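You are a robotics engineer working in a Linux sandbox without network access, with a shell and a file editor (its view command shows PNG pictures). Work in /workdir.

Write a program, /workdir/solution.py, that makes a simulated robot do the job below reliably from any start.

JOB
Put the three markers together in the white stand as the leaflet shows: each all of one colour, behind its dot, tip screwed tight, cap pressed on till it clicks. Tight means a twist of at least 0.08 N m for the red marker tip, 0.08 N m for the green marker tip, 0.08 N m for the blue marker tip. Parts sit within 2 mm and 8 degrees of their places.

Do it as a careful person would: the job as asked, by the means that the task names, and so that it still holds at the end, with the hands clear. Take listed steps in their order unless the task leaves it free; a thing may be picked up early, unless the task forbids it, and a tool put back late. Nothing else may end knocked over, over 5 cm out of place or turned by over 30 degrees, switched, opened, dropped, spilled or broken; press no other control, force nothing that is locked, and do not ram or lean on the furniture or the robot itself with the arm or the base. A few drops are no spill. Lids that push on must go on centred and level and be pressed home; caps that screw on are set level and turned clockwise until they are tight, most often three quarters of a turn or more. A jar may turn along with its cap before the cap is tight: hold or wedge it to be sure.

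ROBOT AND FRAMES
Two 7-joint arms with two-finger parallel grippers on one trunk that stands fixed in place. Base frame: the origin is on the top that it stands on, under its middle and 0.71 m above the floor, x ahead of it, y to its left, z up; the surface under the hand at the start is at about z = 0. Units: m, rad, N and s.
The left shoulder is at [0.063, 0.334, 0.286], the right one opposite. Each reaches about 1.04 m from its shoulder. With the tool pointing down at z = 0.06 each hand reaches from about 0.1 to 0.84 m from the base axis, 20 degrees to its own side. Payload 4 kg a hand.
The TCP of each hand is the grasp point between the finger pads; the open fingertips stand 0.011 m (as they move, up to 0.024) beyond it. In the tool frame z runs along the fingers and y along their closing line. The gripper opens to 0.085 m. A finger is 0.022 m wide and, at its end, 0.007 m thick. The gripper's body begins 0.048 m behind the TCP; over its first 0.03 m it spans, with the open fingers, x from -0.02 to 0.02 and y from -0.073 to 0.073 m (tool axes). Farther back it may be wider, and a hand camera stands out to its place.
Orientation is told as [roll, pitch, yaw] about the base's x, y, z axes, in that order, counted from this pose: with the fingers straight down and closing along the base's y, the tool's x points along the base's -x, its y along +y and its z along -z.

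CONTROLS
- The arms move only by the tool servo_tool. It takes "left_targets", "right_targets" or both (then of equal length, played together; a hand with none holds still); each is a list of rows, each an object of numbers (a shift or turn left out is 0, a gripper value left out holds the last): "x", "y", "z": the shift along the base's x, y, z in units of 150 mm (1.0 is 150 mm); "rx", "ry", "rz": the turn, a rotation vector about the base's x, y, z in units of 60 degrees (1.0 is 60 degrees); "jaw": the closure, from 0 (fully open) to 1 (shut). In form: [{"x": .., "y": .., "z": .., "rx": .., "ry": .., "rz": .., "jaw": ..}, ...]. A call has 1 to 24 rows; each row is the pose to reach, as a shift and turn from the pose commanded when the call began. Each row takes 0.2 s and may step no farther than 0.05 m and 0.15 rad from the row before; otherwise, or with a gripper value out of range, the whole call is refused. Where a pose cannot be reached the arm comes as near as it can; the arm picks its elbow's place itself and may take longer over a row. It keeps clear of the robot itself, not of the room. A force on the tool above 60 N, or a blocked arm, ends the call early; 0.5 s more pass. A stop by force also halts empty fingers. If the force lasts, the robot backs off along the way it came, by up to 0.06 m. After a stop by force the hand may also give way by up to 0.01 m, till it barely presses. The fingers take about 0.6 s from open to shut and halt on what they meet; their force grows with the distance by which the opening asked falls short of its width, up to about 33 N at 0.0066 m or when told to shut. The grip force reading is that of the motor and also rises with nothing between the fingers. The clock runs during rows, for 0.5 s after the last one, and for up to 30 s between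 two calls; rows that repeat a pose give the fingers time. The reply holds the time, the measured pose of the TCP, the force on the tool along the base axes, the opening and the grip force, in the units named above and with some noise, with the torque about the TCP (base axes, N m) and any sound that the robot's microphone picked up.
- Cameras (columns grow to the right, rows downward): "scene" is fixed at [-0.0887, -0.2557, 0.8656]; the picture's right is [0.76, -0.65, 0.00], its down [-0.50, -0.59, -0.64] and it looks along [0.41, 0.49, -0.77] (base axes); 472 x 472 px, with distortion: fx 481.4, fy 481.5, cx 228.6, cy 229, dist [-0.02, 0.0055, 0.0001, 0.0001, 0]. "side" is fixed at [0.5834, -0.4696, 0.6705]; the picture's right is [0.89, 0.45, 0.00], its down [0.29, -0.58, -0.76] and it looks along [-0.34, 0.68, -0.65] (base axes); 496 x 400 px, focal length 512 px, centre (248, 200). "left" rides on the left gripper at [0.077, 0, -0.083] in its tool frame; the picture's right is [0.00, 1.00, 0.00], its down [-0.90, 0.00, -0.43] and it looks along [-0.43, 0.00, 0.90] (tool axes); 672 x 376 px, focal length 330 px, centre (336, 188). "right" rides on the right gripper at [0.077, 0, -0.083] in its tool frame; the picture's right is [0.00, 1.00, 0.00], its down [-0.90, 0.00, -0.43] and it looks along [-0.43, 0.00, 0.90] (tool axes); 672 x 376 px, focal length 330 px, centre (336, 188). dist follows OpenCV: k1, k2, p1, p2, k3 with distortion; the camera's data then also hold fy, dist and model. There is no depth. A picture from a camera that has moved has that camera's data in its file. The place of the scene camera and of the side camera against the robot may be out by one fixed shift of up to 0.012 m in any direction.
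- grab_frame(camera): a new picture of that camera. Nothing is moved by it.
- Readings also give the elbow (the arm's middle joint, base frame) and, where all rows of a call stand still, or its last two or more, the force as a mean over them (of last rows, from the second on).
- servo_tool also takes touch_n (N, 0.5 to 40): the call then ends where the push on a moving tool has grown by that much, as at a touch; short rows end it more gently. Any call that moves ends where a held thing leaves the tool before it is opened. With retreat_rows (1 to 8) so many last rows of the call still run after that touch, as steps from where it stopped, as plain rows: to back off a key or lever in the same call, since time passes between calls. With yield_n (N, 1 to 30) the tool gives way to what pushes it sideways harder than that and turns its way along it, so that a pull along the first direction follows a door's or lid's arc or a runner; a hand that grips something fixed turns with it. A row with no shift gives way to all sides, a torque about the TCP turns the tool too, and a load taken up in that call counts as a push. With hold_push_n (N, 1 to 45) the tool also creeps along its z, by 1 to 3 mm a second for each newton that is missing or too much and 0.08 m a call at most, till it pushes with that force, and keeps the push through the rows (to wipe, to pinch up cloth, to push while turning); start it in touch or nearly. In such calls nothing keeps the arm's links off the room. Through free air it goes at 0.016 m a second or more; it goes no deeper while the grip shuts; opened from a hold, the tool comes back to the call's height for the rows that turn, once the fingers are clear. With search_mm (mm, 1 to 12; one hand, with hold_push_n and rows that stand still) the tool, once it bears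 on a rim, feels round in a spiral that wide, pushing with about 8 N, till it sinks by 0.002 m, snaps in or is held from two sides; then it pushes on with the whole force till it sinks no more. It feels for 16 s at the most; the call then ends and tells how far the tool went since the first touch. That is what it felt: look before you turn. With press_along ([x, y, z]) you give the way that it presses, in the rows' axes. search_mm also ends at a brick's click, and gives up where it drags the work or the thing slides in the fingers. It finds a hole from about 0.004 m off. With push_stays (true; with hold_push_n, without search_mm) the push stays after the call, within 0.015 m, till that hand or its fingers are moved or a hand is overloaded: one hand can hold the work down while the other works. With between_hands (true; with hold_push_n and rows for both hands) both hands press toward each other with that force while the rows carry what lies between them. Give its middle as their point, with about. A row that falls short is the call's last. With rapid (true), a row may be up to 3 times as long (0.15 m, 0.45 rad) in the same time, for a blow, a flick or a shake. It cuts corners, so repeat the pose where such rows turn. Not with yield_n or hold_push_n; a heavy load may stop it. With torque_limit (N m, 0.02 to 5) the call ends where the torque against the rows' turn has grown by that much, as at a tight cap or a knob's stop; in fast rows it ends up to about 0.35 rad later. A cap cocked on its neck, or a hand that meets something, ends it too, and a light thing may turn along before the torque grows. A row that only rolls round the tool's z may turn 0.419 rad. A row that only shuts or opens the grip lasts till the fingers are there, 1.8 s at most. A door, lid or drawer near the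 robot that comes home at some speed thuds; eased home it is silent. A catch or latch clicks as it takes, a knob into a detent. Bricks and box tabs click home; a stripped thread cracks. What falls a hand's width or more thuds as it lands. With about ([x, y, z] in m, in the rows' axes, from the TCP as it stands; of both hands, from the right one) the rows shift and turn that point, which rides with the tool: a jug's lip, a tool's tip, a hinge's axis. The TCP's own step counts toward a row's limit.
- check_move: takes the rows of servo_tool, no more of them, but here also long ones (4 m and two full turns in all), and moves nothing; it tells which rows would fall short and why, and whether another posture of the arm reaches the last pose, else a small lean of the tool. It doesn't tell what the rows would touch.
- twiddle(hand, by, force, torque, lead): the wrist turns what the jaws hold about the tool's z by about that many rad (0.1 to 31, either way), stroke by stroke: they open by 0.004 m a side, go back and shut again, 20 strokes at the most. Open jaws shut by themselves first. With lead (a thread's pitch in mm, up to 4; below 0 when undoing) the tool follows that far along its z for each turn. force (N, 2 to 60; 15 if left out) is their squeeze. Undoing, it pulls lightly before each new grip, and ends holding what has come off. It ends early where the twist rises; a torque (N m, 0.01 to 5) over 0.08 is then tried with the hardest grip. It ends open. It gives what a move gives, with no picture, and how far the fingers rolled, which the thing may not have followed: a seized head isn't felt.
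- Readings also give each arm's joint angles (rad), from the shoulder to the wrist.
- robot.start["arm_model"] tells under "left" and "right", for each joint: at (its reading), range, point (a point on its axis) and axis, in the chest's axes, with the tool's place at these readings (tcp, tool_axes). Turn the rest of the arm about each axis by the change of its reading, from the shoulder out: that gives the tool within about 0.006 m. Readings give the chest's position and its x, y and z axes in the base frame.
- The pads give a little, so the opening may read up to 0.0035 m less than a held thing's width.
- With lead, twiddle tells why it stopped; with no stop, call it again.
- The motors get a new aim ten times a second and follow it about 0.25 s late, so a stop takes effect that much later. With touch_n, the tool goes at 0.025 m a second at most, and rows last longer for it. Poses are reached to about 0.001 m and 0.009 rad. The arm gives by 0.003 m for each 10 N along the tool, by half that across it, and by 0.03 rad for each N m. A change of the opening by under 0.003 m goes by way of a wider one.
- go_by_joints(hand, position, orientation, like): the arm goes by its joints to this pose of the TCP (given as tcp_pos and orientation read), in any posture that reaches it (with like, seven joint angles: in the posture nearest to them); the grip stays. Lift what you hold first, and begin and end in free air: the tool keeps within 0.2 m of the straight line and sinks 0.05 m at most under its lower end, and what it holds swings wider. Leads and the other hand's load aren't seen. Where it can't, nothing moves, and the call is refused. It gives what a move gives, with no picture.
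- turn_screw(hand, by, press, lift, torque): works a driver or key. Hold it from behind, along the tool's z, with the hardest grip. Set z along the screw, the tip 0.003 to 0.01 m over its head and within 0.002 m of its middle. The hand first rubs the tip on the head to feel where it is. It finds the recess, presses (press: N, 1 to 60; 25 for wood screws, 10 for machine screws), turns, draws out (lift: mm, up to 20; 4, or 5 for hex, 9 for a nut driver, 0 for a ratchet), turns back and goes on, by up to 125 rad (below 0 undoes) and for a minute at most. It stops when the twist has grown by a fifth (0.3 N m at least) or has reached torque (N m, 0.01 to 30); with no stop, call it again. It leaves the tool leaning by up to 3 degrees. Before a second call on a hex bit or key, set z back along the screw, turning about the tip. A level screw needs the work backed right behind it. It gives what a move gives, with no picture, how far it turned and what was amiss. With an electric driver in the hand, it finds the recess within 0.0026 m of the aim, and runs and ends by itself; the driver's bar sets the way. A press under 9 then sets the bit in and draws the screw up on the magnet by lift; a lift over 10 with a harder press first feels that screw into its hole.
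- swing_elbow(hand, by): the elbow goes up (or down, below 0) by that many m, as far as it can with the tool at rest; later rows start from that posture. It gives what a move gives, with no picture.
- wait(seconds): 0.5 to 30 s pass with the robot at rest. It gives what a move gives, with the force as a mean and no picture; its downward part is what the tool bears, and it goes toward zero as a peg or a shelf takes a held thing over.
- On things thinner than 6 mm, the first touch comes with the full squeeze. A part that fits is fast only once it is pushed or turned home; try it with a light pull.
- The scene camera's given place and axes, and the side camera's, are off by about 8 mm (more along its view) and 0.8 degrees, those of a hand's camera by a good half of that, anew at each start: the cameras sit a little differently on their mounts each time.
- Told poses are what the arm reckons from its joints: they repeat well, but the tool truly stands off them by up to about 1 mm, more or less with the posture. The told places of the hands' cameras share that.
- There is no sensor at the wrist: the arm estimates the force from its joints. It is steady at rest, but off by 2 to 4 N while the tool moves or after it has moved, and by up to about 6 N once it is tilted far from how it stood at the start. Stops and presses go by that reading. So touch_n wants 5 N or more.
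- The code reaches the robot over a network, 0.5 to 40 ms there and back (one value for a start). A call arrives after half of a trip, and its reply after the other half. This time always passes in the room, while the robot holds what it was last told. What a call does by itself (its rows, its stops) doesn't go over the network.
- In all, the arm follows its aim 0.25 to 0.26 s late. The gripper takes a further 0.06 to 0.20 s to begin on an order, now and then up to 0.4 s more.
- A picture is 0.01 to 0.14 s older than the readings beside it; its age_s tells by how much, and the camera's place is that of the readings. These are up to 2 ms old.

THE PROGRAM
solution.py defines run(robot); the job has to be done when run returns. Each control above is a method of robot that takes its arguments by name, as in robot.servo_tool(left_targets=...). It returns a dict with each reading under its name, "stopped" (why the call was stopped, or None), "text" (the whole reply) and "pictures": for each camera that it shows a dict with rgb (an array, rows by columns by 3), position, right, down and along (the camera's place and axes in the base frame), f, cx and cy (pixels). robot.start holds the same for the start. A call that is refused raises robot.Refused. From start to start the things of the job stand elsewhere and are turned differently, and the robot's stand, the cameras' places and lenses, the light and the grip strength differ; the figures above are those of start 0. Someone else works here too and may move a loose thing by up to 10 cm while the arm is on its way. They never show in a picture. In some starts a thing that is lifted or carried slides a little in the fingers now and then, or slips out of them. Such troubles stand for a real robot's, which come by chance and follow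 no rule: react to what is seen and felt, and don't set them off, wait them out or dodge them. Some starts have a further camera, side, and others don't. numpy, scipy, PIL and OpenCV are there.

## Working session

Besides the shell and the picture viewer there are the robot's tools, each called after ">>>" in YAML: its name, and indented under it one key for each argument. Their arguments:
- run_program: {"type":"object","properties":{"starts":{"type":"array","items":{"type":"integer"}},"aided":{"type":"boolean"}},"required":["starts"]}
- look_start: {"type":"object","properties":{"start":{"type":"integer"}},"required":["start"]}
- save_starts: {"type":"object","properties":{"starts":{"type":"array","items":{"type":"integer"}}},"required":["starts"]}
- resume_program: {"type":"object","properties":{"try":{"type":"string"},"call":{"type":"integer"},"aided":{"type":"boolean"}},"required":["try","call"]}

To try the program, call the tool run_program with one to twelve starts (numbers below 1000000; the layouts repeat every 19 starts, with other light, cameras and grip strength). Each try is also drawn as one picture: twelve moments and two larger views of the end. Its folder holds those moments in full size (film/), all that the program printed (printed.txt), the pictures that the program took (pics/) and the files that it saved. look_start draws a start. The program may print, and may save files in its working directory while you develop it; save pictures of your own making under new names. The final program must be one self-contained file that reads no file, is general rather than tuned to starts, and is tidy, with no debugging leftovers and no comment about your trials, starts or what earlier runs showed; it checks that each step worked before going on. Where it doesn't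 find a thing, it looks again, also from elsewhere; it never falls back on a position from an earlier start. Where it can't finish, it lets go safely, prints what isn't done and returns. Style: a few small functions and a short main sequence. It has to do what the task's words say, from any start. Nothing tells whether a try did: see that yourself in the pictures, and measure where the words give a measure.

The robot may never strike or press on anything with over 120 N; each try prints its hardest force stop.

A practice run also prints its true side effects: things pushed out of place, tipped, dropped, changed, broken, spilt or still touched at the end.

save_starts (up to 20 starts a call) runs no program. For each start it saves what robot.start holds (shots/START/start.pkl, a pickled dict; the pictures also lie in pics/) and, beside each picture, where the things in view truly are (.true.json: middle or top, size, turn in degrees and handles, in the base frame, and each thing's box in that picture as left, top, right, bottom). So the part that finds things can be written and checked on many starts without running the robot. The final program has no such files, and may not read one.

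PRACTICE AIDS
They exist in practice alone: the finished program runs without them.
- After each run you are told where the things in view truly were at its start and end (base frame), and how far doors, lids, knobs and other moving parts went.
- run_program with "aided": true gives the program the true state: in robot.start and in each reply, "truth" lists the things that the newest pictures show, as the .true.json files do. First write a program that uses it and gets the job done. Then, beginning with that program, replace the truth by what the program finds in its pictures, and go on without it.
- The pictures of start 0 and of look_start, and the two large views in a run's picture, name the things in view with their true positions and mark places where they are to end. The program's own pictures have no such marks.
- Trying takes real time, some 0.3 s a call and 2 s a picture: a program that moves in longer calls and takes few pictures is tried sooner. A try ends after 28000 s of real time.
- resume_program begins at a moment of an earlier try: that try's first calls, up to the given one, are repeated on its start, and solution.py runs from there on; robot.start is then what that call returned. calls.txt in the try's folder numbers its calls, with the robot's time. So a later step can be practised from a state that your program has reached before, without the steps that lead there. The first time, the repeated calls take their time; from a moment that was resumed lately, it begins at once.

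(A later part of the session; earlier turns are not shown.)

```bash
cd /workdir; cat src/m_hand.py src/p_plan.py
```

```text
# ---------------------------------------------------------------- moving a hand

FULL_OPENING = 0.085
CLEAR_HEIGHT = 0.33
UPPER_ARM, FOREARM, WRIST_TO_TCP = 0.421, 0.314, 0.31
LONGEST_SPAN = 0.715
UNWORKABLE = 1000


class Hand:
    """One arm: its last readings, its load and its camera's calibration."""

    def __init__(self, robot, side):
        self.robot, self.side = robot, side
        self.outward = 1 if side == "left" else -1
        self.shoulder = np.array(robot.start["arm_model"][side]["point"][1]) + robot.start["chest position"]
        self.mount_error, self.offset = np.eye(4), np.zeros(3)
        self.parked, self.load, self.load_in_tool = False, None, None
        self.note(robot.start)

    def note(self, reply):
        position, angles, self.width, self.joints = (
            np.array(reply[f"{self.side}_{name}"]) for name in ("tcp_pos", "orientation", "grip_width", "joint angles"))
        self.pose = frame(position + self.offset, Rotation.from_euler("xyz", angles).as_rotvec()) @ FINGERS_DOWN
        if self.load:
            self.load.pose = self.pose @ self.load_in_tool
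        return reply

    def use(self, control, **options):
        """Runs one of the robot's own skills with this hand."""
        return self.note(getattr(self.robot, control)(hand=self.side, **options))

    def look(self):
        self.note(self.robot.wait(seconds=0.5))
        return View(self, self.robot.grab_frame(camera=self.side)["pictures"][self.side])

    def to_wrist(self, tool):
        return tool[..., :3, 3] - WRIST_TO_TCP * tool[..., :3, 2] - self.shoulder

    def bearing(self, tool):
        wrist = self.to_wrist(tool)
        return np.arctan2(wrist[..., 1], wrist[..., 0])

    def roll(self, tool):
        """The wrist's roll for a pose, from 0 to a full turn; it cannot pass through 0."""
        return (tool_yaw(tool) - self.bearing(tool)) % (2 * np.pi)

    def rolled_at(self, position, roll, pitch=0):
        """A pose with the wrist rolled so many degrees outward, and the fingers pitched forward."""
        yaw = self.bearing(tool_pose(position)) + self.outward * roll * DEG
        return tool_pose(position, yaw) @ frame(turn=(0, -pitch * DEG, 0))

    def strain(self, tools):
        """A cost for each pose that grows toward the limits of the arm."""
        wrist = self.to_wrist(tools)
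        span, far_span = length(wrist), length(wrist + UP * 0.14)
        along = unit(wrist)
        slant = np.arccos(np.clip((FOREARM ** 2 + span ** 2 - UPPER_ARM ** 2) / (2 * FOREARM * span), -1, 1))[..., None]
        forearm = along * np.cos(slant) - unit(UP - along * along[..., 2:]) * np.sin(slant)
        bend = np.arccos(np.clip((forearm * tools[..., :3, 2]).sum(-1), -1, 1))
        lean = np.arccos(np.clip(-tools[..., 2, 2], -1, 1))
        loads = np.array([ramp(far_span, 0.55, LONGEST_SPAN), ramp(span, 0.4, 0.28), ramp(bend, 85 * DEG, 112 * DEG),
                          ramp(lean, 35 * DEG, 65 * DEG),
                          ramp(np.abs(self.roll(tools) - np.pi) + 0.6 * lean, 120 * DEG, 160 * DEG)])
        return (3 * loads ** 2).sum(0) + UNWORKABLE * (loads >= 1).any(0)

    def within_reach(self, tool):
        wrist = self.to_wrist(tool)
        return shifted(tool, unit(wrist) * min(LONGEST_SPAN - length(wrist), 0))

    def leg(self, start, end, turn, step, turn_step):
        """Steps that are no longer than asked from one pose to another, by a given turn about the upright."""
        shift, lean, new_lean = end[:3, 3] - start[:3, 3], tool_lean(start), tool_lean(end)
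        for count in itertools.count(int(max(length(shift) / step, abs(turn) / turn_step)) + 1):
            steps = [self.within_reach(tool_pose(start[:3, 3] + share * shift, tool_yaw(start) + share * turn,
                                                 lean + share * (new_lean - lean)))
                     for share in np.linspace(0, 1, count + 1)]
            if all(is_near(a, b, step, turn_step / DEG) for a, b in zip(steps, steps[1:])):
                return steps[1:]

    def path(self, poses, step=0.045, turn_step=0.14):
        """Short steps through the poses. Large turns go the way round that the wrist allows."""
        steps, last = [], self.pose
        felt = np.pi - self.outward * self.joints[6]
        roll = felt + wrapped(self.roll(last) - felt)
        for pose in poses:
            swing, turn = wrapped(self.bearing(pose) - self.bearing(last)), wrapped(tool_yaw(pose) - tool_yaw(last))
            if abs(turn) > 0.2 or abs(swing) > 0.2:
                turn = self.roll(pose) - roll + swing
            steps += self.leg(last, pose, turn, step, turn_step)
            last, roll = pose, roll + turn - swing
        return steps

    def rows(self, steps, start, opening=None):
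        rows, last = [], np.zeros(3)
        for pose in steps:
            turn = turn_of(pose @ inverse(start))
            turn = min((turn, turn - 2 * np.pi * unit(turn)), key=lambda same: length(same - last))
            values = np.r_[(pose[:3, 3] - start[:3, 3]) / 0.15, turn / (60 * DEG)]
            rows.append(dict(zip(("x", "y", "z", "rx", "ry", "rz"), values.round(6).tolist())))
            if opening is not None:
                rows[-1]["jaw"] = float(np.clip(1 - opening / FULL_OPENING, 0, 1))
            last = turn
        return {f"{self.side}_targets": rows}

    def can_follow(self, *poses):
        try:
            rows = self.rows(self.path(poses, step=0.4, turn_step=0.9), self.pose)
            return "fall short" not in self.robot.check_move(**rows)["text"]
        except self.robot.Refused:
            return False

    def move(self, pose, opening=None, step=0.045, **options):
        """Goes to a pose. Only a touch that was asked for may end the move early."""
        steps, start = np.array(self.path([pose], step)), self.pose
        for some in np.array_split(steps, len(steps) // 25 + 1):
            reply = self.note(self.robot.servo_tool(**self.rows(some, start, opening), **options))
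            if reply["stopped"] and "touch_n" in options:
                break
            if reply["stopped"] or not is_near(self.pose, some[-1], 0.02, 15):
                raise Trouble(f"the {self.side} hand did not get there: {reply['stopped'] or 'out of reach'}")
            start = some[-1]
        return reply

    def grip(self, opening):
        self.move(self.pose, opening)

    def go_exactly(self, pose):
        """Goes to a nearby pose and takes out what the arm is left off it."""
        for _ in range(4):
            self.move(pose)
            if is_near(self.pose, pose, 1.7 * MM, 0.7) and length(self.pose[:2, 3] - pose[:2, 3]) < 0.7 * MM:
                return
        if not is_near(self.pose, pose, 5 * MM, 3):
            raise Trouble(f"the {self.side} hand stays off its aim")

    def lower(self, height, force=8):
        """Goes straight down to a height, or till it touches with that force."""
        return self.move(shifted(self.pose, UP * (height - self.pose[2, 3])), step=0.004, touch_n=force)

    def rise(self, height):
        if self.pose[2, 3] < height - 3 * MM:
            self.move(raised(self.pose, height))

    def is_wound_up(self):
        return abs(self.joints[0]) > 2.3 or abs(self.joints[2]) > 1.5

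    def park(self):
        """Goes out to its own side, and into an easy posture."""
        if self.parked:
            return
        self.rise(CLEAR_HEIGHT)
        spot = self.shoulder * (1, 1, 0) + (0.27, 0.2 * self.outward, CLEAR_HEIGHT + 0.02)
        bearing, wrist = self.bearing(tool_pose(spot)), np.clip(self.joints[6], -2, 2)
        yaw = wrapped(bearing + np.pi - self.outward * wrist)
        try:
            self.use("go_by_joints", position=spot.tolist(), orientation=[0, 0, yaw],
                     like=[-self.outward * bearing, 0.1, 0, 1.7, 0, 1.4, wrist])
        except self.robot.Refused:
            self.move(tool_pose(spot, yaw))
        self.parked = True


# ---------------------------------------------------------------- choosing a hand, a grip and a goal

GRIP_HEIGHT = {"barrel": 0.085, "cartridge": 0.095, "tip": 0.0285, "cap": 0.036}
STRAIGHT_UP_TO = {"barrel": 0.088, "cartridge": 0.087, "tip": 0.025, "cap": 0.038}
DETOUR_COST = 8


@dataclass
class Plan:
    cost: float
    hand: Hand
    part: Thing
    grip: np.ndarray  # the tool's pose in the part's frame
    goal: np.ndarray  # the part's pose in the frame of its seat if the plan is final, else in the base frame
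    final: bool

    def goal_pose(self, scene):
        return scene.seat(self.part) @ self.goal if self.final else self.goal


def opening_for(part):
    return 2 * RADIUS[part.kind] + 0.009


def top_grip(part):
    return frame(UP * GRIP_HEIGHT[part.kind]) @ FINGERS_DOWN


def repeat_costs(part, picks):
    """A cost for each pose of the tool that is like one in which the part could not be picked up."""
    changes = inverse(np.reshape(part.tried_picks, (-1, 1, 4, 4))) @ picks
    alike = ramp(np.trace(changes[..., :3, :3], axis1=2, axis2=3), 1.5, 3) * (length(changes[..., :3, 3]) < 0.04)
    return DETOUR_COST * alike.sum(0)


def ranked_plans(scene, part, spins, grips, goals, costs, final):
    """The best plans for each hand, out of all pairs of a grip (with its spin about the part) and a goal."""
    origin = scene.seat(part) if final else np.eye(4)
    picks, puts = part.pose @ spins @ grips, origin @ goals @ grips[:, None]
    costs = costs + repeat_costs(part, picks)[:, None]
    hands = [hand for hand in scene.hands if hand.load] or scene.hands
    totals = []
    for hand in hands:
        rolls = hand.roll(picks)[:, None]
        turning = 0.25 * np.abs(hand.roll(puts) - rolls) + 0.1 * np.abs(rolls - hand.roll(hand.pose))
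        totals.append(costs + (not hand.load) * hand.strain(picks)[:, None] + hand.strain(puts) + turning + hand.parked)
    worth = np.min(totals, axis=0) < UNWORKABLE
    crowding = np.zeros(worth.shape)
    crowding[worth] = scene.crowding(puts[worth], hand_skin(opening_for(part)), part, *scene.marker(part.colour) * final)
    plans = []
    for hand, total in zip(hands, totals + crowding + np.random.uniform(0, 0.5 * part.tries + 0.01, worth.shape)):
        for grip in np.argsort(total.min(1))[:5]:
            plans += [Plan(total[grip, goal], hand, part, spins[grip] @ grips[grip], goals[goal] @ inverse(spins[grip]), final)
                      for goal in np.argsort(total[grip])[[0, 3]] if total[grip, goal] < UNWORKABLE]
    return plans


def top_grip_costs(scene, part):
    return scene.crowding(part.pose @ spun(YAWS) @ top_grip(part), hand_skin(opening_for(part)), part)


def final_plans(scene, part):
    """Plans that take an upright part to its seat, with the camera and a barrel's label toward the dots."""
    costs = top_grip_costs(scene, part)[:, None] + 0.75 * (1 - np.cos(YAWS))
    if part.kind == "barrel":
        costs += UNWORKABLE * (1 - np.eye(24))
    return ranked_plans(scene, part, spun(YAWS), np.tile(top_grip(part), (24, 1, 1)), spun(YAWS), costs, True)


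def side_grips(scene, part):
    """The best grip for each spin about a part and each pitch against its axis: spins, grips and costs."""
    ways = box(np.r_[-150:-29:15, 30:151:15] * DEG, np.linspace(0, part.size, 17), np.arange(0.010, 0.036, 0.002))
    grips = np.array([frame(UP * height, (0, pitch, 0)) @ FINGERS_DOWN @ frame(-UP * back) for pitch, height, back in ways])
    line = box([0], [0], np.arange(MM, STRAIGHT_UP_TO[part.kind], MM))
    if part.kind == "barrel":
        line = np.vstack([box((-0.008, 0.008), [0], np.arange(0.003, 0.018, MM)), line])
    x, _, z = np.moveaxis(placed(inverse(grips), line), -1, 0)
    bite = (np.abs(x) < 0.010) * (z > -0.012) * ramp(z, 0.023, 0.017)
    sound = (bite.sum(1) > 4) & ~((np.abs(x) < 0.035) & (z < -0.035)).any(1)
    on_foot = (part.kind == "barrel") & (bite[:, line[:, 2] < 0.021].sum(1) > 0)
    skin, fingers = hand_skin(opening_for(part)), np.vstack(finger_boxes(opening_for(part)))
    can_stand = (placed(grips, fingers)[..., 2].min(1) > 0.003) & (np.abs(ways[:, 0]) < 61 * DEG)
    weakness = 25 / np.maximum(bite.sum(1), 1) + 20 * np.abs(ways[:, 1] - part.size / 2)
    level = np.arctan2(part.pose[2, 1], part.pose[2, 0])
    rolls = np.arange(-165, 181, 15) if abs(part.pose[2, 2]) > 0.7 else (0, 180, -20, 20, 160, -160, -40, 40, 140, -140)
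    best = []
    for roll, spin in zip(rolls, spun(level + np.array(rolls) * DEG)):
        picks = part.pose @ spin @ grips
        usable = sound & ~(on_foot & (roll % 180 != 0)) & (picks[:, 2, 2] < -0.45)
        usable &= placed(picks, fingers)[..., 2].min(1) > part.points[:, 2].min() + 0.002
        costs = np.full(len(grips), 2.0 * UNWORKABLE)
        costs[usable] = scene.crowding(picks[usable], skin, part) + weakness[usable] + 3 * abs(np.sin(roll * DEG))
        for pitch in np.unique(ways[:, 0]):
            number = np.argmin(costs + DETOUR_COST * ~can_stand + UNWORKABLE * 9 * (ways[:, 0] != pitch))
            strain = min(hand.strain(picks[number]) for hand in scene.hands)
            best.append((costs[number] + strain + DETOUR_COST * ~can_stand[number], spin, grips[number], costs[number]))
    return map(np.array, zip(*[entry[1:] for entry in sorted(best, key=lambda entry: entry[0])[:16]]))


def standing_up_costs(scene, part, poses):
    """For each lying pose of a part, the cost of the slanting grip that would stand it up from there."""
    grips = frame(UP * part.size / 2, (0, -45 * DEG, 0)) @ FINGERS_DOWN @ frame(-UP * 0.022) @ spun((0, np.pi))
    picks = (poses[:, None] @ grips).reshape(-1, 4, 4)
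    picks[:, 2, 3] = 0.028
    costs = np.min([hand.strain(picks) for hand in scene.hands], axis=0) + scene.crowding(picks, hand_skin(opening_for(part)), part)
    return np.minimum(costs.reshape(-1, 2).min(1), 2 * DETOUR_COST)


def free_goals(scene, part):
    """Poses for a part, upright or lying, on bare table near it, and their costs."""
    taken = (np.nan_to_num(scene.clutter, nan=1) > 0.3) | (scene.obstacles(0.015, part) > 0)
    room = cv2.distanceTransform(np.uint8(~taken), cv2.DIST_L2, 5) * CELL
    spots = box(np.arange(0.16, 0.56, 0.035), np.arange(-0.45, 0.46, 0.035), [0])
    spots = spots[np.min([length(spots[:, :2] - hand.shoulder[:2]) for hand in scene.hands], axis=0) > 0.27]
    rooms = room[cells_of(spots)]
    costs = 3 * length(spots - part.middle * (1, 1, 0)) + 0.06 / (rooms + MM) + UNWORKABLE * (rooms < 0.025) + DETOUR_COST
    spots, rooms, costs = (np.repeat(values[np.argsort(costs)[:24]], 12, axis=0) for values in (spots, rooms, costs))
    yaws = np.tile(YAWS[::2], 24)
    standing = np.array([frame(spot, UP * yaw) for spot, yaw in zip(spots, yaws)])
    lying = np.array([resting_pose(part, spot, yaw, LYING_TILT[part.kind]) for spot, yaw in zip(spots, yaws)])
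    later = DETOUR_COST + 2 * part.tries + standing_up_costs(scene, part, lying) + UNWORKABLE * (rooms < part.size / 2 + 0.012)
    return np.r_[standing, lying, lying @ frame(turn=UP * np.pi)], np.r_[costs, costs + later, costs + later]


def aside_plans(scene, part):
    """Plans that set a part down in the clear, upright if that can be done."""
    holder = next((hand for hand in scene.hands if hand.load is part), None)
    if holder:
        grip = inverse(holder.load_in_tool)
        spins = spun([np.arctan2(-grip[0, 1], grip[1, 1])])
        grips, costs = inverse(spins) @ grip, np.zeros(1)
    else:
        spins, grips, costs = side_grips(scene, part)
        if is_upright(part.pose):
            spins, grips = np.r_[spins, spun(YAWS)], np.r_[grips, np.tile(top_grip(part), (24, 1, 1))]
            costs = np.r_[costs, top_grip_costs(scene, part)]
    goals, goal_costs = free_goals(scene, part)
    return ranked_plans(scene, part, spins, grips, goals, costs[:, None] + goal_costs, False)


def best_plan(scene, parts, final=True):
    """The cheapest plan for any of the parts that the arm says it can follow."""
    plans = [plan for part in parts if final and is_upright(part.pose) for plan in final_plans(scene, part)]
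    if min((plan.cost for plan in plans), default=UNWORKABLE) > 2 * DETOUR_COST:
        plans += [plan for part in parts for plan in aside_plans(scene, part)]
    for plan in sorted(plans, key=lambda plan: plan.cost)[:30]:
        scene.call(plan.hand)
        pick, put = plan.part.pose @ plan.grip, plan.goal_pose(scene) @ plan.grip
        over_pick, over_put = raised(pick, 0.2), raised(shifted(put, UP * 0.12), 0.2)
        fetching = [] if plan.hand.load else [over_pick, pick]
        if plan.hand.can_follow(raised(plan.hand.pose, 0.2), *fetching, over_pick, over_put, put):
            return plan
    for part in parts:
        part.tries += 1
    raise Trouble(f"no way was found to move the {parts[0]}")
```

```bash
cd /workdir; cat src/n_scene.py src/o_look.py src/dev.py src/fault.py
```

```text
# ---------------------------------------------------------------- what is known of the table

MOST_TRIES = 20
UNSEEN_HEIGHT = 0.115  # what is reckoned with where a thing may stand that no picture has shown
MARGINS = ((0.0, 40), (0.002, 8), (0.005, 3), (0.010, 1), (0.018, 0.4))


class Scene:
    """The hands, the stand, the parts, and maps of what else is on the table."""

    def __init__(self, robot):
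        self.hands = [Hand(robot, side) for side in ("left", "right")]
        self.stand = Thing("stand")
        self.parts = [Thing(kind, colour, lost=True) for kind in STEPS for colour in COLOURS]
        self.heights, self.clutter = np.zeros((2, *MAP_SHAPE), np.float32)

    def things(self, *left_out):
        """The things whose places are known, without the cartridges that a tip hides."""
        hidden = [marker[1] for colour in COLOURS if len(marker := self.marker(colour)) > 2]
        return [thing for thing in [self.stand] + self.parts if not thing.lost and thing not in (*left_out, *hidden)]

    def marker(self, colour):
        """The parts of a colour that are in place, from the barrel on."""
        return [part for part in self.parts if part.colour == colour and part.done]

    def assembly(self):
        return [self.stand] + [part for part in self.parts if part.done]

    def is_due(self, part):
        return len(self.marker(part.colour)) == STEPS.index(part.kind) and part.tries < MOST_TRIES

    def seat(self, part):
        """Where a part is to end: in its socket, or on the axis of its barrel."""
        seat = self.stand.pose @ frame((0, SOCKET_SIDE[part.colour], SEAT_HEIGHT[part.kind] - STAND_TOP))
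        if part.kind != "barrel":
            barrel = self.marker(part.colour)[0]
            seat[:2, 3] = placed(barrel.pose, UP * barrel.size)[:2]
        return seat

    def move_stand(self, pose):
        """Notes the stand's pose, with each finished part squarely on its seat."""
        turns = {part: turn_of(inverse(self.stand.pose) @ part.pose)[2] for part in self.parts if part.done}
        self.stand.pose = pose
        for part, turn in turns.items():
            part.pose = self.seat(part) @ frame(turn=UP * round(turn / (np.pi / 2)) * np.pi / 2)

    def obstacles(self, margin, *left_out):
        """The heights that a hand has to stay above, to keep that far from things."""
        heights = cv2.dilate(np.maximum(self.heights, footprints(self.things(*left_out))), disc(margin))
        return heights + margin * (heights > 0)

    def crowding(self, tools, skin, *left_out):
        """A cost for each pose of a hand that grows as it comes near to things."""
        limits = [(self.obstacles(margin, *left_out), weight) for margin, weight in MARGINS]
        clutter, costs = cv2.dilate(np.nan_to_num(self.clutter), disc(CELL)), [[]]
        for some in np.array_split(tools, len(tools) // 300 + 1):
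            points = placed(some, skin)
            cells, z = cells_of(points), points[..., 2]
            low = clutter[cells] * ramp(z, BOARD_TOP + 0.002, 0.005)
            cost = UNWORKABLE * (z.min(1) < 0.002) + 15 * low.max(1) + 0.3 * low.sum(1)
            for heights, weight in limits:
                count = (z < heights[cells]).sum(1)
                cost += weight * ((count > 0) + 0.01 * count)
            costs.append(cost)
        return np.concatenate(costs)

    def call(self, hand):
        """Parks the other hand, so that this one can work."""
        for other in self.hands:
            if other is not hand or (hand.is_wound_up() and not hand.load):
                other.park()
        hand.parked = False

    def nearest_hand(self, point):
        """The hand that reaches above a point with the most ease."""
        return min(self.hands, key=lambda hand: hand.strain(hand.rolled_at((*point[:2], 0.15), 180)) + hand.parked)


def crossing_height(scene, hand, end, opening):
    """The height at which the hand and its load pass over everything, and past its own shoulder."""
    skin = hand_skin(opening)
    if hand.load:
        skin = np.vstack([skin, hand.load.at(hand.load_in_tool).points])
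    steps = np.array([hand.pose] + hand.path([end], step=0.02, turn_step=0.2))
    points, wrist = placed(steps, skin), hand.to_wrist(steps)
    floor = np.maximum(scene.obstacles(0.02, hand.load)[cells_of(points)], UNSEEN_HEIGHT)
    over_things = (floor - points[..., 2]).max(1)
    past_shoulder = np.sqrt(np.maximum(0.3 ** 2 - length(wrist[:, :2]) ** 2, 0)) - np.abs(wrist[:, 2])
    return min((steps[:, 2, 3] + np.maximum(over_things, past_shoulder * (length(wrist) < 0.3))).max(), 0.38)


def travel(scene, hand, pose, opening=None):
    """Takes a hand up, across and down to a pose."""
    scene.call(hand)
    height = crossing_height(scene, hand, pose, max(hand.width, opening or 0))
    hand.rise(height)
    hand.move(raised(pose, height), opening)
    if pose[2, 3] < height - 3 * MM:
        hand.move(pose)


# ---------------------------------------------------------------- looking around

# Each station: x, y toward the hand's own side, z, and the forward pitch of the fingers.
STATIONS = ((0.38, 0.25, 0.33, 0), (0.2, 0.25, 0.33, 0), (0.2, 0.06, 0.33, 0), (0.38, 0.06, 0.33, 0), (0.42, 0.12, 0.38, 40))
# Each look at the stand for calibration: the wrist's roll, z and pitch.
CALIBRATION_LOOKS = ((50, 0.17, 0), (120, 0.17, -20), (190, 0.17, 0), (260, 0.15, 0))
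SURVEYED_TO = 0.52


def station_views(scene, hand, stations, sidesteps=(0.0,), roll=42):
    scene.call(hand)
    hand.rise(CLEAR_HEIGHT)
    views = []
    for (x, y, z, pitch), sidestep in itertools.product(stations, sidesteps):
        hand.move(hand.rolled_at((x, y * hand.outward, z), roll, pitch) @ frame((0, sidestep, 0)), FULL_OPENING)
        views.append(hand.look())
    return views


def sighted_stand(views):
    """The stand's pose from the last of the views that shows its dots, or None."""
    return next((stand_pose_from(view, dots) for view in views[::-1] if (dots := find_dots(view)) is not None), None)


def calibrate_hand(scene, hand, views):
    """Finds the stand, and from it the errors of this arm and its camera. Returns the views that it took."""
    for attempt in range(4):
        if attempt:
            views = station_views(scene, hand, STATIONS[:4], roll=42 + 70 * attempt)
        if (pose := sighted_stand(views)) is None:
            continue
        close = []
        hand.move(hand.rolled_at((*pose[:2, 3], 0.3), CALIBRATION_LOOKS[0][0]))
        for roll, height, pitch in CALIBRATION_LOOKS:
            hand.move(hand.rolled_at((*pose[:2, 3], height + 0.02 * attempt), roll + 10 * attempt, pitch))
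            close.append(hand.look())
        if found := calibrate(views + close) or calibrate(close):
            hand.mount_error, pose = found
            if scene.stand.pose is None or length(pose[:2, 3] - scene.stand.pose[:2, 3]) > 0.007:
                scene.stand.pose = shifted(pose, UP * (STAND_TOP - pose[2, 3]))
            hand.offset = scene.stand.pose[:3, 3] - pose[:3, 3]
            return close
    raise Trouble("the stand was not found")


def recognise(scene, views):
    """Searches the views for the lost parts, the clearest first."""
    for thorough, kind in itertools.product((False, True), ("barrel", "cartridge", "cap", "tip")):
        for part in scene.parts:
            if part.lost and part.kind == kind:
                search(views, part, scene.things(), scene.stand, thorough)


def survey(scene):
    """Calibrates both cameras, finds the stand and the parts, and maps the table."""
    pairs, close = [], []
    for hand in scene.hands:
        views = station_views(scene, hand, STATIONS, sidesteps=(-0.022, 0.022))
        close += calibrate_hand(scene, hand, views)
        pairs += zip(views[::2], views[1::2])
    views = [view for pair in pairs for view in pair] + close
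    for view in views:
        view.mount()
    recognise(scene, [view for view, _ in pairs if length(tool_lean(view.tool)) < 0.1] + close)
    if any(part.lost for part in scene.parts):
        search_everywhere(scene)
    scene.clutter = clutter_map(views, scene.things())
    scene.heights = height_map([DepthPicture(*pair) for pair in pairs], scene.things())
    scene.heights[np.abs(MAP_POINTS[..., 1]) > SURVEYED_TO] = UNSEEN_HEIGHT
    for middle, radius in [(np.zeros(3), 0.085)] + [(hand.shoulder, 0.052) for hand in scene.hands]:
        scene.heights[length(MAP_POINTS[..., :2] - middle[:2]) < radius] = 0.3


def views_around(scene, point, rolls=(60, 180, 300)):
    spot = np.clip(point[:2], (0.2, -0.4), (0.46, 0.4))
    hand, views = scene.nearest_hand(spot), []
    for roll in rolls if hand.outward * hand.roll(hand.pose) % (2 * np.pi) < np.pi else rolls[::-1]:
        travel(scene, hand, hand.rolled_at((*spot, 0.27), roll), None if hand.load else FULL_OPENING)
        views.append(hand.look())
    return views


def follow_stand(scene, views):
    """Fits the stand with all that is in it, and tells whether the views bear that out."""
    pose = sighted_stand(views)
    moved = pose is not None and length(dot_places(pose) - dot_places(scene.stand.pose)).max() > 0.004
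    scene.move_stand(pose if moved else scene.stand.pose)
    shown = [thing for thing in scene.assembly() if thing in scene.things()]
    fit(views, shown, (3, 3, 0, 0, 0, 2), scene.things(*shown))
    scene.move_stand(scene.stand.pose)
    return max(np.prod(likeness(views, thing, scene.things(thing))) for thing in shown) > CONVINCING


def notice_changes(scene, views):
    """Marks as lost each loose part that the views should show and do not."""
    for part in scene.things(*scene.assembly(), *(hand.load for hand in scene.hands)):
        score, shown = likeness(views, part, scene.things(part))
        if shown == 1 and score < 0.15:
            trial = part.at(part.pose, part.sunk_to)
            part.lost = settle(views, trial, scene.things(part)) < CONVINCING
            part.pose = part.pose if part.lost else trial.pose


def seen_at_seat(scene, views, part):
    """Tells whether the views show a part at or just above its seat, and if so notes its pose."""
    trial, others = part.at(part.pose if part.done else scene.seat(part), SUNK_TO[part.kind]), scene.things(part)
    if part.kind == "cartridge":
        top = placed(trial.pose, ring(88, 4))
        seen = np.mean([looked_up(view.masks[WHITE] * view.open_air, view.pixels(top)) for view in views]) > 0.6 * FULL
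    else:
        if part.kind == "barrel":
            turn_label(views, trial, others)
        fit(views, [trial], (1, 1, 3, 0.3, 0.3, 0), others)
        seen = np.prod(likeness(views, trial, others)) > CONVINCING
    if seen:
        part.pose, part.sunk_to = trial.pose, trial.sunk_to
    part.lost = not seen
    return seen


def search_everywhere(scene):
    roll = np.random.uniform(40, 100)
    views = [view for hand in scene.hands for view in station_views(scene, hand, STATIONS[:4], roll=roll)]
    notice_changes(scene, views)
    recognise(scene, views)


def find_again(scene, part):
    """Looks for a lost part where it was last seen, then at the stand, then all over the table."""
    part.tries += 1
    for thing in (part, scene.stand):
        if part.lost and thing.pose is not None:
            views = views_around(scene, thing.middle)
            if follow_stand(scene, views) and scene.is_due(part):
                seen_at_seat(scene, views, part)
            notice_changes(scene, views)
            recognise(scene, views)
    if part.lost:
        search_everywhere(scene)
    if part.lost:
        part.tries += MOST_TRIES // 3
        raise Trouble(f"the {part} was not found")

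# DEV
import pickle, time
_meta=[]; _truth={}
_NAMES={'barrel':'marker barrel','cartridge':'ink cartridge','tip':'marker tip','cap':'marker cap'}
np.set_printoptions(precision=4,suppress=True,linewidth=200)
def dlog(*a):
    with open('log.txt','a') as f: print(*a,file=f)
def _cmp(th):
    if th.pose is None: return f'{th}: none'
    t=_truth.get('marker stand' if th.kind=='stand' else f'{th.colour} {_NAMES[th.kind]}')
    mid=placed(th.pose,(-0.0065,0,-0.013)) if th.kind=='stand' else th.middle
    s=f'{th}: at {np.round(mid*1000,1)} tilt {tilt_of(th.pose)/DEG:.1f} yaw {np.arctan2(th.pose[1,0],th.pose[0,0])/DEG:.0f}'+(' LOST' if th.lost else '')
    if t: s+=f" | err {np.round((mid-t['centre'])*1000,1)} true tilt {t['tilt']} yaw {wrapped((t['yaw']+90)*DEG)/DEG:.0f}"+('' if t in _truth.get('_now',[]) else ' (old)')
    return s
_note=Hand.note
def _note2(self,reply):
    self.time=reply['time_s']; return _note(self,reply)
Hand.note=_note2
_due=due_parts
def due_parts(scene):
    return _due(scene) if max(h.time for h in scene.hands)<1700 else []
def dev_wrap(robot):
    for name in ('servo_tool','twiddle','swing_elbow','go_by_joints','check_move'):
        def make(name,f):
            def g(**kw):
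                h=kw.get('hand') or ('left' if 'left_targets' in kw else 'right')
                try: r=f(**kw)
                except Exception as e:
                    dlog('      . REFUSED',name,h,e); raise
                extra=[l[:230].replace('the force on the tool changed by as much as was asked; the commanded pose now lies on the row\'s line, as far along as the tool got','TOUCH') for l in r['text'].split('\n') if not l.startswith(('left_','right_','chest','time_s','right joints','left joints'))]
                opts={k:v for k,v in kw.items() if not k.endswith('targets') and k!='hand'}
                if name=='check_move': dlog('      . check',h,extra)
                else: dlog('      .',name.replace('servo_tool','mv'),h[0],r['time_s'],r[h+'_tcp_pos'],[round(a/DEG) for a in r[h+'_orientation']],'F',r[h+'_wrist_force'],'w',r[h+'_grip_width'],'j',*[round(j,1) for j in r[h+'_joint angles']],'ez',round(r[h+'_elbow'][2],2),opts or '',extra or '')
                return r
            return g
        setattr(robot,name,make(name,getattr(robot,name)))
    grab=robot.grab_frame
    def grab_frame(**kw):
        r=grab(**kw); _truth.update({t['name']:t for t in r.get('truth',[])}); _truth['_now']=r.get('truth',[]); return r
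    robot.grab_frame=grab_frame
    init=View.__init__
    def view_init(self,hand,picture):
        init(self,hand,picture); self.number=len(_meta)
        _meta.append(dict({k:v for k,v in picture.items() if k!='rgb'},side=hand.side,pose=hand.pose,width=hand.width,mount=hand.mount_error,offset=hand.offset,time=hand.time,truth=_truth.get('_now',[]),
            things=[(t.kind,t.colour,t.pose,t.sunk_to,t.lost,t.done) for t in ([_S[0].stand]+_S[0].parts if _S else [])]))
        pickle.dump(_meta,open('meta.pkl','wb')); dlog('      . view',self.number)
    View.__init__=view_init
_S=[]
def _hook(name,after,before=None):
    f=globals()[name]
    def g(*a,**k):
        if before: before(*a,**k)
        t=time.process_time()
        try: r=f(*a,**k)
        except Trouble as e:
            dlog('  !!',name,e); raise
        s=after(r,*a,**k)
        if s is not None: dlog(f'  {name} ({time.process_time()-t:.1f}s)',s)
        return r
    globals()[name]=g
def _lk(scene,views,th):
    s,n=likeness(views,th,scene.things(th)); return f' lk {s:.2f}/{n:.1f}'
def _plan(p,scene,*a,**k):
    pick=p.part.pose@p.grip; put=p.goal_pose(scene)@p.grip
    return f"{p.part} try {p.part.tries} cost {p.cost:.1f} {p.hand.side} final={p.final} pick{pick[:3,3]} roll {p.hand.roll(pick)/DEG:.0f} lean {length(tool_lean(pick))/DEG:.0f} gz {p.grip[2,3]:.3f} put{put[:3,3]} roll {p.hand.roll(put)/DEG:.0f} lean {length(tool_lean(put))/DEG:.0f} goaltilt {tilt_of(p.goal)/DEG:.0f}"
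def _survey(r,sc):
    pickle.dump((sc.heights,sc.clutter),open('maps.pkl','wb')); return '\n    '+'\n    '.join(map(_cmp,[sc.stand]+sc.parts))
_last={}
_hook('settle',lambda r,*a,**k:_last.update(settle=r))
_hook('survey',_survey,lambda sc:_S.append(sc))
_hook('best_plan',_plan)
_hook('approach',lambda r,sc,p:None if r else 'False')
_hook('pose_below',lambda r,sc,h,p:f"{_cmp(p.at(r))} lk {_last['settle']:.2f}")
_hook('see_load',lambda r,sc,h,v:f'{r} '+_cmp(h.load)+_lk(sc,v,h.load)+f' in tool {np.round(h.load_in_tool[:3,3]*1000,1)} axis {np.round(h.load_in_tool[:3,2],3)}')
_hook('see_seat',lambda r,sc,p,v:f'{r} '+' ; '.join(_cmp(t)+_lk(sc,v,t) for t in [sc.stand]+sc.marker(p.colour)[:1]))
_hook('seen_at_seat',lambda r,sc,v,p:f'{r} {_cmp(p)}'+_lk(sc,v,p)+f' off {np.round((p.pose[:3,3]-sc.seat(p)[:3,3])*1000,1) if p.pose is not None else 0}')
_hook('find_again',lambda r,sc,p:_cmp(p))
_hook('notice_changes',lambda r,sc,v:str([str(p) for p in sc.parts if p.lost]))
_hook('put',lambda r,sc,p:f'{p.part} released')
_hook('pick_up',lambda r,p:None)
_hook('tighten',lambda r,*a:'ok')
_hook('press_home',lambda r,*a:'ok')
_hook('recover',lambda r,*a:'ok')
_hook('inspect',lambda r,sc,k:'done: '+str(sum(p.done for p in sc.parts)))
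_run=run
def run(robot):
    dev_wrap(robot); _run(robot); print('time',max(h.time for h in _S[0].hands),'views',len(_meta),'tries',[p.tries for p in _S[0].parts])

# DEV: made-up faults, to exercise the recovery code in practice runs
import os, re
_rng=np.random.default_rng(int((re.findall(r'start(\d+)',os.getcwd()) or [os.getpid()])[-1]))
P_DROP,P_PART,P_STAND=0.17,0.1,0.06
_count={'drop':0}
_travel=travel
def travel(scene,hand,pose,opening=None):
    if hand.load and length(pose[:2,3]-hand.pose[:2,3])>0.04 and _count['drop']<3 and _rng.random()<P_DROP:
        _count['drop']+=1
        scene.call(hand)
        height=crossing_height(scene,hand,pose,hand.width); hand.rise(height)
        steps=hand.path([raised(pose,height)]); k=int(_rng.integers(0,len(steps)))
        dlog('  ** FAULT drop',hand.load,'at',steps[k][:3,3])
        hand.move(steps[k]); hand.move(steps[min(k+1,len(steps)-1)],0.04); hand.grip(0)
        raise Trouble('made-up slip')
    return _travel(scene,hand,pose,opening)
def _random_move(point,turn):
    a=_rng.uniform(0,2*np.pi); d=_rng.uniform(0.02,0.1)
    return frame(point+d*np.array([np.cos(a),np.sin(a),0]),UP*_rng.uniform(-turn,turn)*DEG)@frame(-point)
_approach=approach
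def approach(scene,plan):
    if _rng.random()<P_PART:
        m=_random_move(plan.part.middle,40); plan.part.pose=m@plan.part.pose; dlog('  ** FAULT belief',_cmp(plan.part))
    return _approach(scene,plan)
_put=put
def put(scene,plan):
    PUSH['cap'],DEPTHS['cap']=((12,(0.034,-0.008,0.008)) if _rng.random()>0.2 else (12,(0.034,0.004,0.008)))
    if plan.final and _rng.random()<P_STAND:
        m=_random_move(scene.stand.middle,20); m[:3,3]*=1; scene.move_stand(m@scene.stand.pose); dlog('  ** FAULT belief',_cmp(scene.stand))
    return _put(scene,plan)
```

```bash
cd /workdir; grep -v "^      \." runs/017_start115/log.txt | cut -c1-220 | head -120; ls runs/017_start115
```

```text
  survey (24.1s) 
    stand: at [291.4 -12.9  29. ] tilt 0.0 yaw -3 | err [-1.6 -0.9  0. ] true tilt 0 yaw -3
    red barrel: at [464.  227.2  12.3] tilt 89.9 yaw 164 | err [ 0.  -0.8 -0.7] true tilt 90 yaw -15
    green barrel: at [515.8  98.2  48.1] tilt 0.3 yaw -111 | err [-0.2 -0.8 -0.9] true tilt 0 yaw -111
    blue barrel: at [293.5 160.9  48.1] tilt 0.1 yaw 35 | err [-0.5 -1.1 -0.9] true tilt 0 yaw 36
    red cartridge: at [372.1  14.5  48.9] tilt 0.3 yaw 2 | err [-0.9 -0.5 -0.1] true tilt 0 yaw -3
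    green cartridge: at [440.   10.7  48.4] tilt 0.3 yaw 1 | err [-0.  -0.3 -0.6] true tilt 0 yaw -3
    blue cartridge: at [368.4 -49.3  48.8] tilt 0.3 yaw -4 | err [-0.6 -0.3 -0.2] true tilt 0 yaw -3
    red tip: at [ 364.6 -113.    37.5] tilt 0.6 yaw 4 | err [-0.4 -0.  -0.5] true tilt 0 yaw -3
    green tip: at [217.  -40.5  37.5] tilt 0.4 yaw 3 | err [ 0.  -0.5 -0.5] true tilt 0 yaw -3
    blue tip: at [236.3 106.3  39.6] tilt 0.5 yaw 2 | err [-0.7 -0.7 -0.4] true tilt 0 yaw -89
    red cap: at [220.5  23.   34.9] tilt 0.9 yaw -7 | err [-0.5 -1.  -0.1] true tilt 0 yaw -3
    green cap: at [375.7  78.2  34.6] tilt 0.5 yaw 3 | err [-0.3 -0.8 -0.4] true tilt 0 yaw -3
    blue cap: at [ 213.1 -104.3   35.1] tilt 0.2 yaw 0 | err [ 0.1 -0.3  0.1] true tilt 0 yaw -3
  best_plan (0.6s) red barrel try 0 cost 24.1 left final=False pick[0.4591 0.2094 0.033 ] roll 251 lean 30 gz 0.030 put[0.4646 0.337  0.0302] roll 280 lean 60 goaltilt 0
  pose_below (0.1s) red barrel: at [463.7 226.8  13.1] tilt 90.4 yaw 164 | err [-0.3 -1.2  0.1] true tilt 90 yaw -15 lk 0.97
  pose_below (0.1s) red barrel: at [463.8 227.3  13.7] tilt 90.0 yaw 165 | err [-0.2 -0.7  0.7] true tilt 90 yaw -15 lk 0.96
  see_load (0.0s) True red barrel: at [474.  353.6 134.4] tilt 0.1 yaw 151 | err [-0.  -1.4 -0.6] true tilt 0 yaw 150 lk 0.87/1.0 in tool [-16.9   0.4  32. ] axis [ 0.863 -0.003 -0.506]
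  put (0.1s) red barrel released
  best_plan (0.1s) red barrel try 1 cost 0.9 left final=True pick[0.475 0.355 0.085] roll 177 lean 0 gz 0.085 put[0.3013 0.0447 0.109 ] roll 77 lean 0 goaltilt 0
  pose_below (0.1s) red barrel: at [475.9 355.2  48.3] tilt 0.0 yaw 148 | err [-0.1 -0.8 -0.7] true tilt 0 yaw 149 lk 0.91
  pose_below (0.1s) red barrel: at [476.  355.1  48. ] tilt 0.0 yaw 147 | err [-0.  -0.9 -1. ] true tilt 0 yaw 149 lk 0.94
  see_load (0.0s) True red barrel: at [301.6  44.6 161.1] tilt 0.5 yaw -4 | err [-0.4 -0.4 -0.9] true tilt 1 yaw -2 lk 0.92/1.0 in tool [ 0.2 -1.2 85.2] axis [ 0.001  0.01  -1.   ]
  see_seat (0.0s) True stand: at [292.2 -12.9  29. ] tilt 0.0 yaw -3 | err [-0.8 -0.9  0. ] true tilt 0 yaw -3 lk 0.90/1.0
  put (0.1s) red barrel released
  best_plan (0.1s) blue barrel try 0 cost 1.7 left final=True pick[0.2935 0.161  0.0845] roll 71 lean 0 gz 0.085 put[ 0.2953 -0.0712  0.109 ] roll 56 lean 0 goaltilt 0
  pose_below (0.1s) blue barrel: at [293.5 161.   48.5] tilt 0.0 yaw 35 | err [-0.5 -1.  -0.5] true tilt 0 yaw 36 lk 0.94
  pose_below (0.1s) blue barrel: at [293.3 160.9  49.3] tilt 0.0 yaw 35 | err [-0.7 -1.1  0.3] true tilt 0 yaw 36 lk 0.92
  ** FAULT drop blue barrel at [0.2942 0.0449 0.2259]
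  !! put made-up slip
  recover (0.0s) ok
  seen_at_seat (0.1s) False blue barrel: at [294.8   7.1 189.8] tilt 0.2 yaw 10 LOST | err [ 52.8  42.1 160.8] true tilt 90 yaw -87 lk 0.00/1.0 off [ -0.6  78.2 117.2]
  notice_changes (0.1s) ['blue barrel']
  find_again (0.6s) blue barrel: at [242.2 -35.9  30.4] tilt 91.0 yaw -176 | err [ 0.2 -0.9  1.4] true tilt 90 yaw -87
  best_plan (0.4s) blue barrel try 2 cost 82.8 left final=False pick[ 0.2405 -0.0128  0.0534] roll 163 lean 31 gz 0.025 put[ 0.545  -0.1825  0.0252] roll 117 lean 60 goaltilt 0
  pose_below (0.0s) blue barrel: at [242.2 -37.6  31. ] tilt 90.3 yaw -175 | err [ 0.2 -2.6  2. ] true tilt 90 yaw -87 lk 0.89
  pose_below (0.0s) blue barrel: at [241.9 -38.1  31.9] tilt 88.8 yaw -176 | err [-0.1 -3.1  2.9] true tilt 90 yaw -87 lk 0.90
  !! pick_up the hand met something at the blue barrel
  recover (0.0s) ok
  seen_at_seat (0.1s) False blue barrel: at [242.2 -37.6  31. ] tilt 90.3 yaw -175 LOST | err [ 0.2 -2.6  2. ] true tilt 90 yaw -87 lk 0.71/1.0 off [-57.   82.2   7.3]
  notice_changes (0.1s) ['blue barrel']
  find_again (0.7s) blue barrel: at [242.1 -36.3  29. ] tilt 91.1 yaw -176 | err [ 0.1 -1.3  0. ] true tilt 90 yaw -87
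  best_plan (0.5s) blue barrel try 4 cost 92.2 left final=False pick[ 0.2404 -0.0133  0.052 ] roll 163 lean 31 gz 0.025 put[ 0.545  -0.1825  0.0252] roll 117 lean 60 goaltilt 0
  pose_below (0.1s) blue barrel: at [242.1 -36.6  29.9] tilt 90.5 yaw -175 | err [ 0.1 -1.6  0.9] true tilt 90 yaw -87 lk 0.85
  pose_below (0.1s) blue barrel: at [241.7 -37.7  31.5] tilt 88.8 yaw -176 | err [-0.3 -2.7  2.5] true tilt 90 yaw -87 lk 0.87
  !! pick_up the hand met something at the blue barrel
  recover (0.0s) ok
  seen_at_seat (0.1s) False blue barrel: at [242.1 -36.6  29.9] tilt 90.5 yaw -175 LOST | err [ 0.1 -1.6  0.9] true tilt 90 yaw -87 lk 0.81/1.0 off [-57.4  83.2   6.3]
  notice_changes (0.1s) ['blue barrel']
  find_again (0.9s) blue barrel: at [242.1 -36.1  29.6] tilt 91.2 yaw -176 | err [ 0.1 -1.1  0.6] true tilt 90 yaw -87
  best_plan (0.6s) blue barrel try 6 cost 98.4 right final=False pick[ 0.2398 -0.0063  0.0562] roll 214 lean 1 gz 0.018 put[ 0.5298 -0.1087  0.0389] roll 274 lean 0 goaltilt 90
  pose_below (0.1s) blue barrel: at [242.  -35.6  29.9] tilt 92.5 yaw -176 | err [-0.  -0.6  0.9] true tilt 90 yaw -87 lk 0.75
  pose_below (0.1s) blue barrel: at [242.  -35.   30.5] tilt 91.8 yaw -176 | err [-0.   0.   1.5] true tilt 90 yaw -87 lk 0.77
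  !! pick_up the hand met something at the blue barrel
  recover (0.0s) ok
  seen_at_seat (0.1s) False blue barrel: at [242.  -35.6  29.9] tilt 92.5 yaw -176 LOST | err [-0.  -0.6  0.9] true tilt 90 yaw -87 lk 0.82/1.0 off [-57.1  84.3   8. ]
  notice_changes (0.1s) ['blue barrel']
  find_again (0.8s) blue barrel: at [242.1 -36.4  29. ] tilt 90.6 yaw -176 | err [ 0.1 -1.4  0. ] true tilt 90 yaw -87
  best_plan (0.6s) blue barrel try 8 cost 101.9 left final=False pick[ 0.2403 -0.0132  0.0518] roll 163 lean 31 gz 0.025 put[ 0.545  -0.1825  0.0252] roll 117 lean 60 goaltilt 0
  pose_below (0.1s) blue barrel: at [242.5 -36.9  29.8] tilt 91.0 yaw -175 | err [ 0.5 -1.9  0.8] true tilt 90 yaw -87 lk 0.83
  pose_below (0.1s) blue barrel: at [242.  -37.8  31.5] tilt 88.8 yaw -176 | err [-0.  -2.8  2.5] true tilt 90 yaw -87 lk 0.89
  !! pick_up the hand met something at the blue barrel
  recover (0.0s) ok
  seen_at_seat (0.1s) False blue barrel: at [242.5 -36.9  29.8] tilt 91.0 yaw -175 LOST | err [ 0.5 -1.9  0.8] true tilt 90 yaw -87 lk 0.76/1.0 off [-56.8  83.    6.6]
  notice_changes (0.1s) ['blue barrel']
  find_again (0.7s) blue barrel: at [242.  -36.1  29.5] tilt 91.2 yaw -176 | err [-0.  -1.1  0.5] true tilt 90 yaw -87
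  best_plan (0.5s) blue barrel try 10 cost 108.5 left final=False pick[ 0.2402 -0.0122  0.0507] roll 163 lean 31 gz 0.024 put[ 0.492  -0.4046  0.0242] roll 222 lean 60 goaltilt 0
  pose_below (0.1s) blue barrel: at [242.3 -37.3  30.3] tilt 91.0 yaw -175 | err [ 0.3 -2.3  1.3] true tilt 90 yaw -87 lk 0.84
  pose_below (0.1s) blue barrel: at [241.8 -38.   31.7] tilt 88.8 yaw -176 | err [-0.2 -3.   2.7] true tilt 90 yaw -87 lk 0.89
  !! pick_up the hand met something at the blue barrel
  recover (0.0s) ok
  seen_at_seat (0.1s) False blue barrel: at [242.3 -37.3  30.3] tilt 91.0 yaw -175 LOST | err [ 0.3 -2.3  1.3] true tilt 90 yaw -87 lk 0.77/1.0 off [-57.1  82.8   7.2]
  notice_changes (0.1s) ['blue barrel']
  find_again (0.6s) blue barrel: at [242.1 -36.5  29.3] tilt 91.0 yaw -176 | err [ 0.1 -1.5  0.3] true tilt 90 yaw -87
  best_plan (0.5s) blue barrel try 12 cost 117.4 left final=False pick[ 0.2404 -0.0135  0.0522] roll 163 lean 31 gz 0.025 put[0.4637 0.3705 0.0252] roll 276 lean 60 goaltilt 0
  pose_below (0.1s) blue barrel: at [242.3 -36.9  29.9] tilt 90.4 yaw -175 | err [ 0.3 -1.9  0.9] true tilt 90 yaw -87 lk 0.84
  pose_below (0.1s) blue barrel: at [241.9 -37.9  31.4] tilt 88.8 yaw -176 | err [-0.1 -2.9  2.4] true tilt 90 yaw -87 lk 0.89
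  !! pick_up the hand met something at the blue barrel
  recover (0.0s) ok
  seen_at_seat (0.1s) False blue barrel: at [242.3 -36.9  29.9] tilt 90.4 yaw -175 LOST | err [ 0.3 -1.9  0.9] true tilt 90 yaw -87 lk 0.77/1.0 off [-57.1  82.9   6.3]
  notice_changes (0.1s) ['blue barrel']
  find_again (0.7s) blue barrel: at [242.1 -36.1  29.7] tilt 90.8 yaw -176 | err [ 0.1 -1.1  0.7] true tilt 90 yaw -87
  best_plan (0.5s) blue barrel try 14 cost 123.7 right final=False pick[ 0.2399 -0.0062  0.0561] roll 214 lean 1 gz 0.018 put[ 0.5602 -0.1613  0.0389] roll 101 lean 0 goaltilt 90
  pose_below (0.1s) blue barrel: at [242.1 -35.4  30.1] tilt 92.4 yaw -176 | err [ 0.1 -0.4  1.1] true tilt 90 yaw -87 lk 0.77
  pose_below (0.1s) blue barrel: at [241.9 -35.5  30.2] tilt 92.1 yaw -176 | err [-0.1 -0.5  1.2] true tilt 90 yaw -87 lk 0.86
  !! pick_up the hand met something at the blue barrel
  recover (0.0s) ok
  seen_at_seat (0.1s) False blue barrel: at [242.1 -35.4  30.1] tilt 92.4 yaw -176 LOST | err [ 0.1 -0.4  1.1] true tilt 90 yaw -87 lk 0.75/1.0 off [-56.8  84.4   8.1]
  notice_changes (0.1s) ['blue barrel']
  find_again (0.6s) blue barrel: at [241.9 -36.3  28.9] tilt 90.9 yaw -176 | err [-0.1 -1.3 -0.1] true tilt 90 yaw -87
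  best_plan (0.4s) blue barrel try 16 cost 127.3 left final=False pick[ 0.24   -0.0132  0.0518] roll 164 lean 31 gz 0.025 put[ 0.545  -0.3925  0.0252] roll 133 lean 60 goaltilt 0
  pose_below (0.1s) blue barrel: at [242.5 -37.3  29.7] tilt 90.9 yaw -175 | err [ 0.5 -2.3  0.7] true tilt 90 yaw -87 lk 0.83
  pose_below (0.1s) blue barrel: at [241.9 -38.   31.5] tilt 88.9 yaw -176 | err [-0.1 -3.   2.5] true tilt 90 yaw -87 lk 0.90
  !! pick_up the hand met something at the blue barrel
  recover (0.0s) ok
  seen_at_seat (0.1s) False blue barrel: at [242.5 -37.3  29.7] tilt 90.9 yaw -175 LOST | err [ 0.5 -2.3  0.7] true tilt 90 yaw -87 lk 0.73/1.0 off [-56.8  82.5   6.5]
  notice_changes (0.1s) ['blue barrel']
  find_again (0.8s) blue barrel: at [242.  -36.2  28.8] tilt 91.3 yaw -175 | err [ 0.  -1.2 -0.2] true tilt 90 yaw -87
  best_plan (0.5s) blue barrel try 18 cost 133.4 left final=False pick[ 0.2402 -0.0133  0.0518] roll 164 lean 31 gz 0.025 put[ 0.545  -0.1475  0.0252] roll 114 lean 60 goaltilt 0
  pose_below (0.1s) blue barrel: at [242.3 -37.   29.6] tilt 91.4 yaw -175 | err [ 0.3 -2.   0.6] true tilt 90 yaw -87 lk 0.83
  pose_below (0.1s) blue barrel: at [242.  -37.8  31.6] tilt 88.8 yaw -176 | err [-0.  -2.8  2.6] true tilt 90 yaw -87 lk 0.89
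  !! pick_up the hand met something at the blue barrel
  recover (0.0s) ok
  notice_changes (0.1s) ['blue barrel']
  find_again (0.7s) blue barrel: at [242.2 -36.4  29.3] tilt 91.0 yaw -176 | err [ 0.2 -1.4  0.3] true tilt 90 yaw -87
  best_plan (0.0s) green barrel try 0 cost 1.9 left final=True pick[0.5156 0.0981 0.0844] roll 171 lean 0 gz 0.085 put[ 0.2987 -0.0135  0.109 ] roll 307 lean 0 goaltilt 0
  pose_below (0.1s) green barrel: at [516.1  97.6  48. ] tilt 0.0 yaw -109 | err [ 0.1 -1.4 -1. ] true tilt 0 yaw -111 lk 0.75
  pose_below (0.1s) green barrel: at [516.2  97.8  48.2] tilt 0.0 yaw -109 | err [ 0.2 -1.2 -0.8] true tilt 0 yaw -111 lk 0.84
  see_load (0.0s) True green barrel: at [298.5 -13.8 163.1] tilt 1.5 yaw -4 | err [-0.5  1.2  1.1] true tilt 0 yaw -5 lk 0.90/1.0 in tool [-1.5 -0.6 82.3] axis [ 0.027  0.006 -1.   ]
  see_seat (0.0s) True stand: at [292.2 -12.9  29. ] tilt 0.0 yaw -3 | err [-0.8 -0.9  0. ] true tilt 0 yaw -3 lk 0.81/1.0
  put (0.1s) green barrel released
  seen_at_seat (0.0s) True red barrel: at [302.   44.5  72. ] tilt 0.1 yaw -3 | err [ 0.  -0.5 -1. ] true tilt 0 yaw -1 lk 0.86/1.0 off [-0.2 -0.1 -0.6]
  seen_at_seat (0.0s) True green barrel: at [298.3 -13.2  71.4] tilt 0.0 yaw -3 | err [-0.7 -0.2 -1.6] true tilt 0 yaw -3 lk 0.67/1.0 off [-0.3  0.1 -1.2]
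  notice_changes (0.0s) []
  inspect (0.3s) done: 2
  best_plan (0.1s) red cartridge try 0 cost 0.1 left final=True pick[0.3718 0.0143 0.0999] roll 63 lean 0 gz 0.095 put[0.3021 0.0444 0.139 ] roll 62 lean 0 goaltilt 0
  ** FAULT belief red cartridge: at [439.2  16.   48.9] tilt 0.3 yaw -36 | err [66.2  1.  -0.1] true tilt 0 yaw -3
  !! pose_below the red cartridge does not show where it was
  !! approach the red cartridge does not show where it was
  recover (0.0s) ok
calls.txt
film
film.png
log.txt
maps.pkl
meta.pkl
pics
printed.txt
solution.py
```

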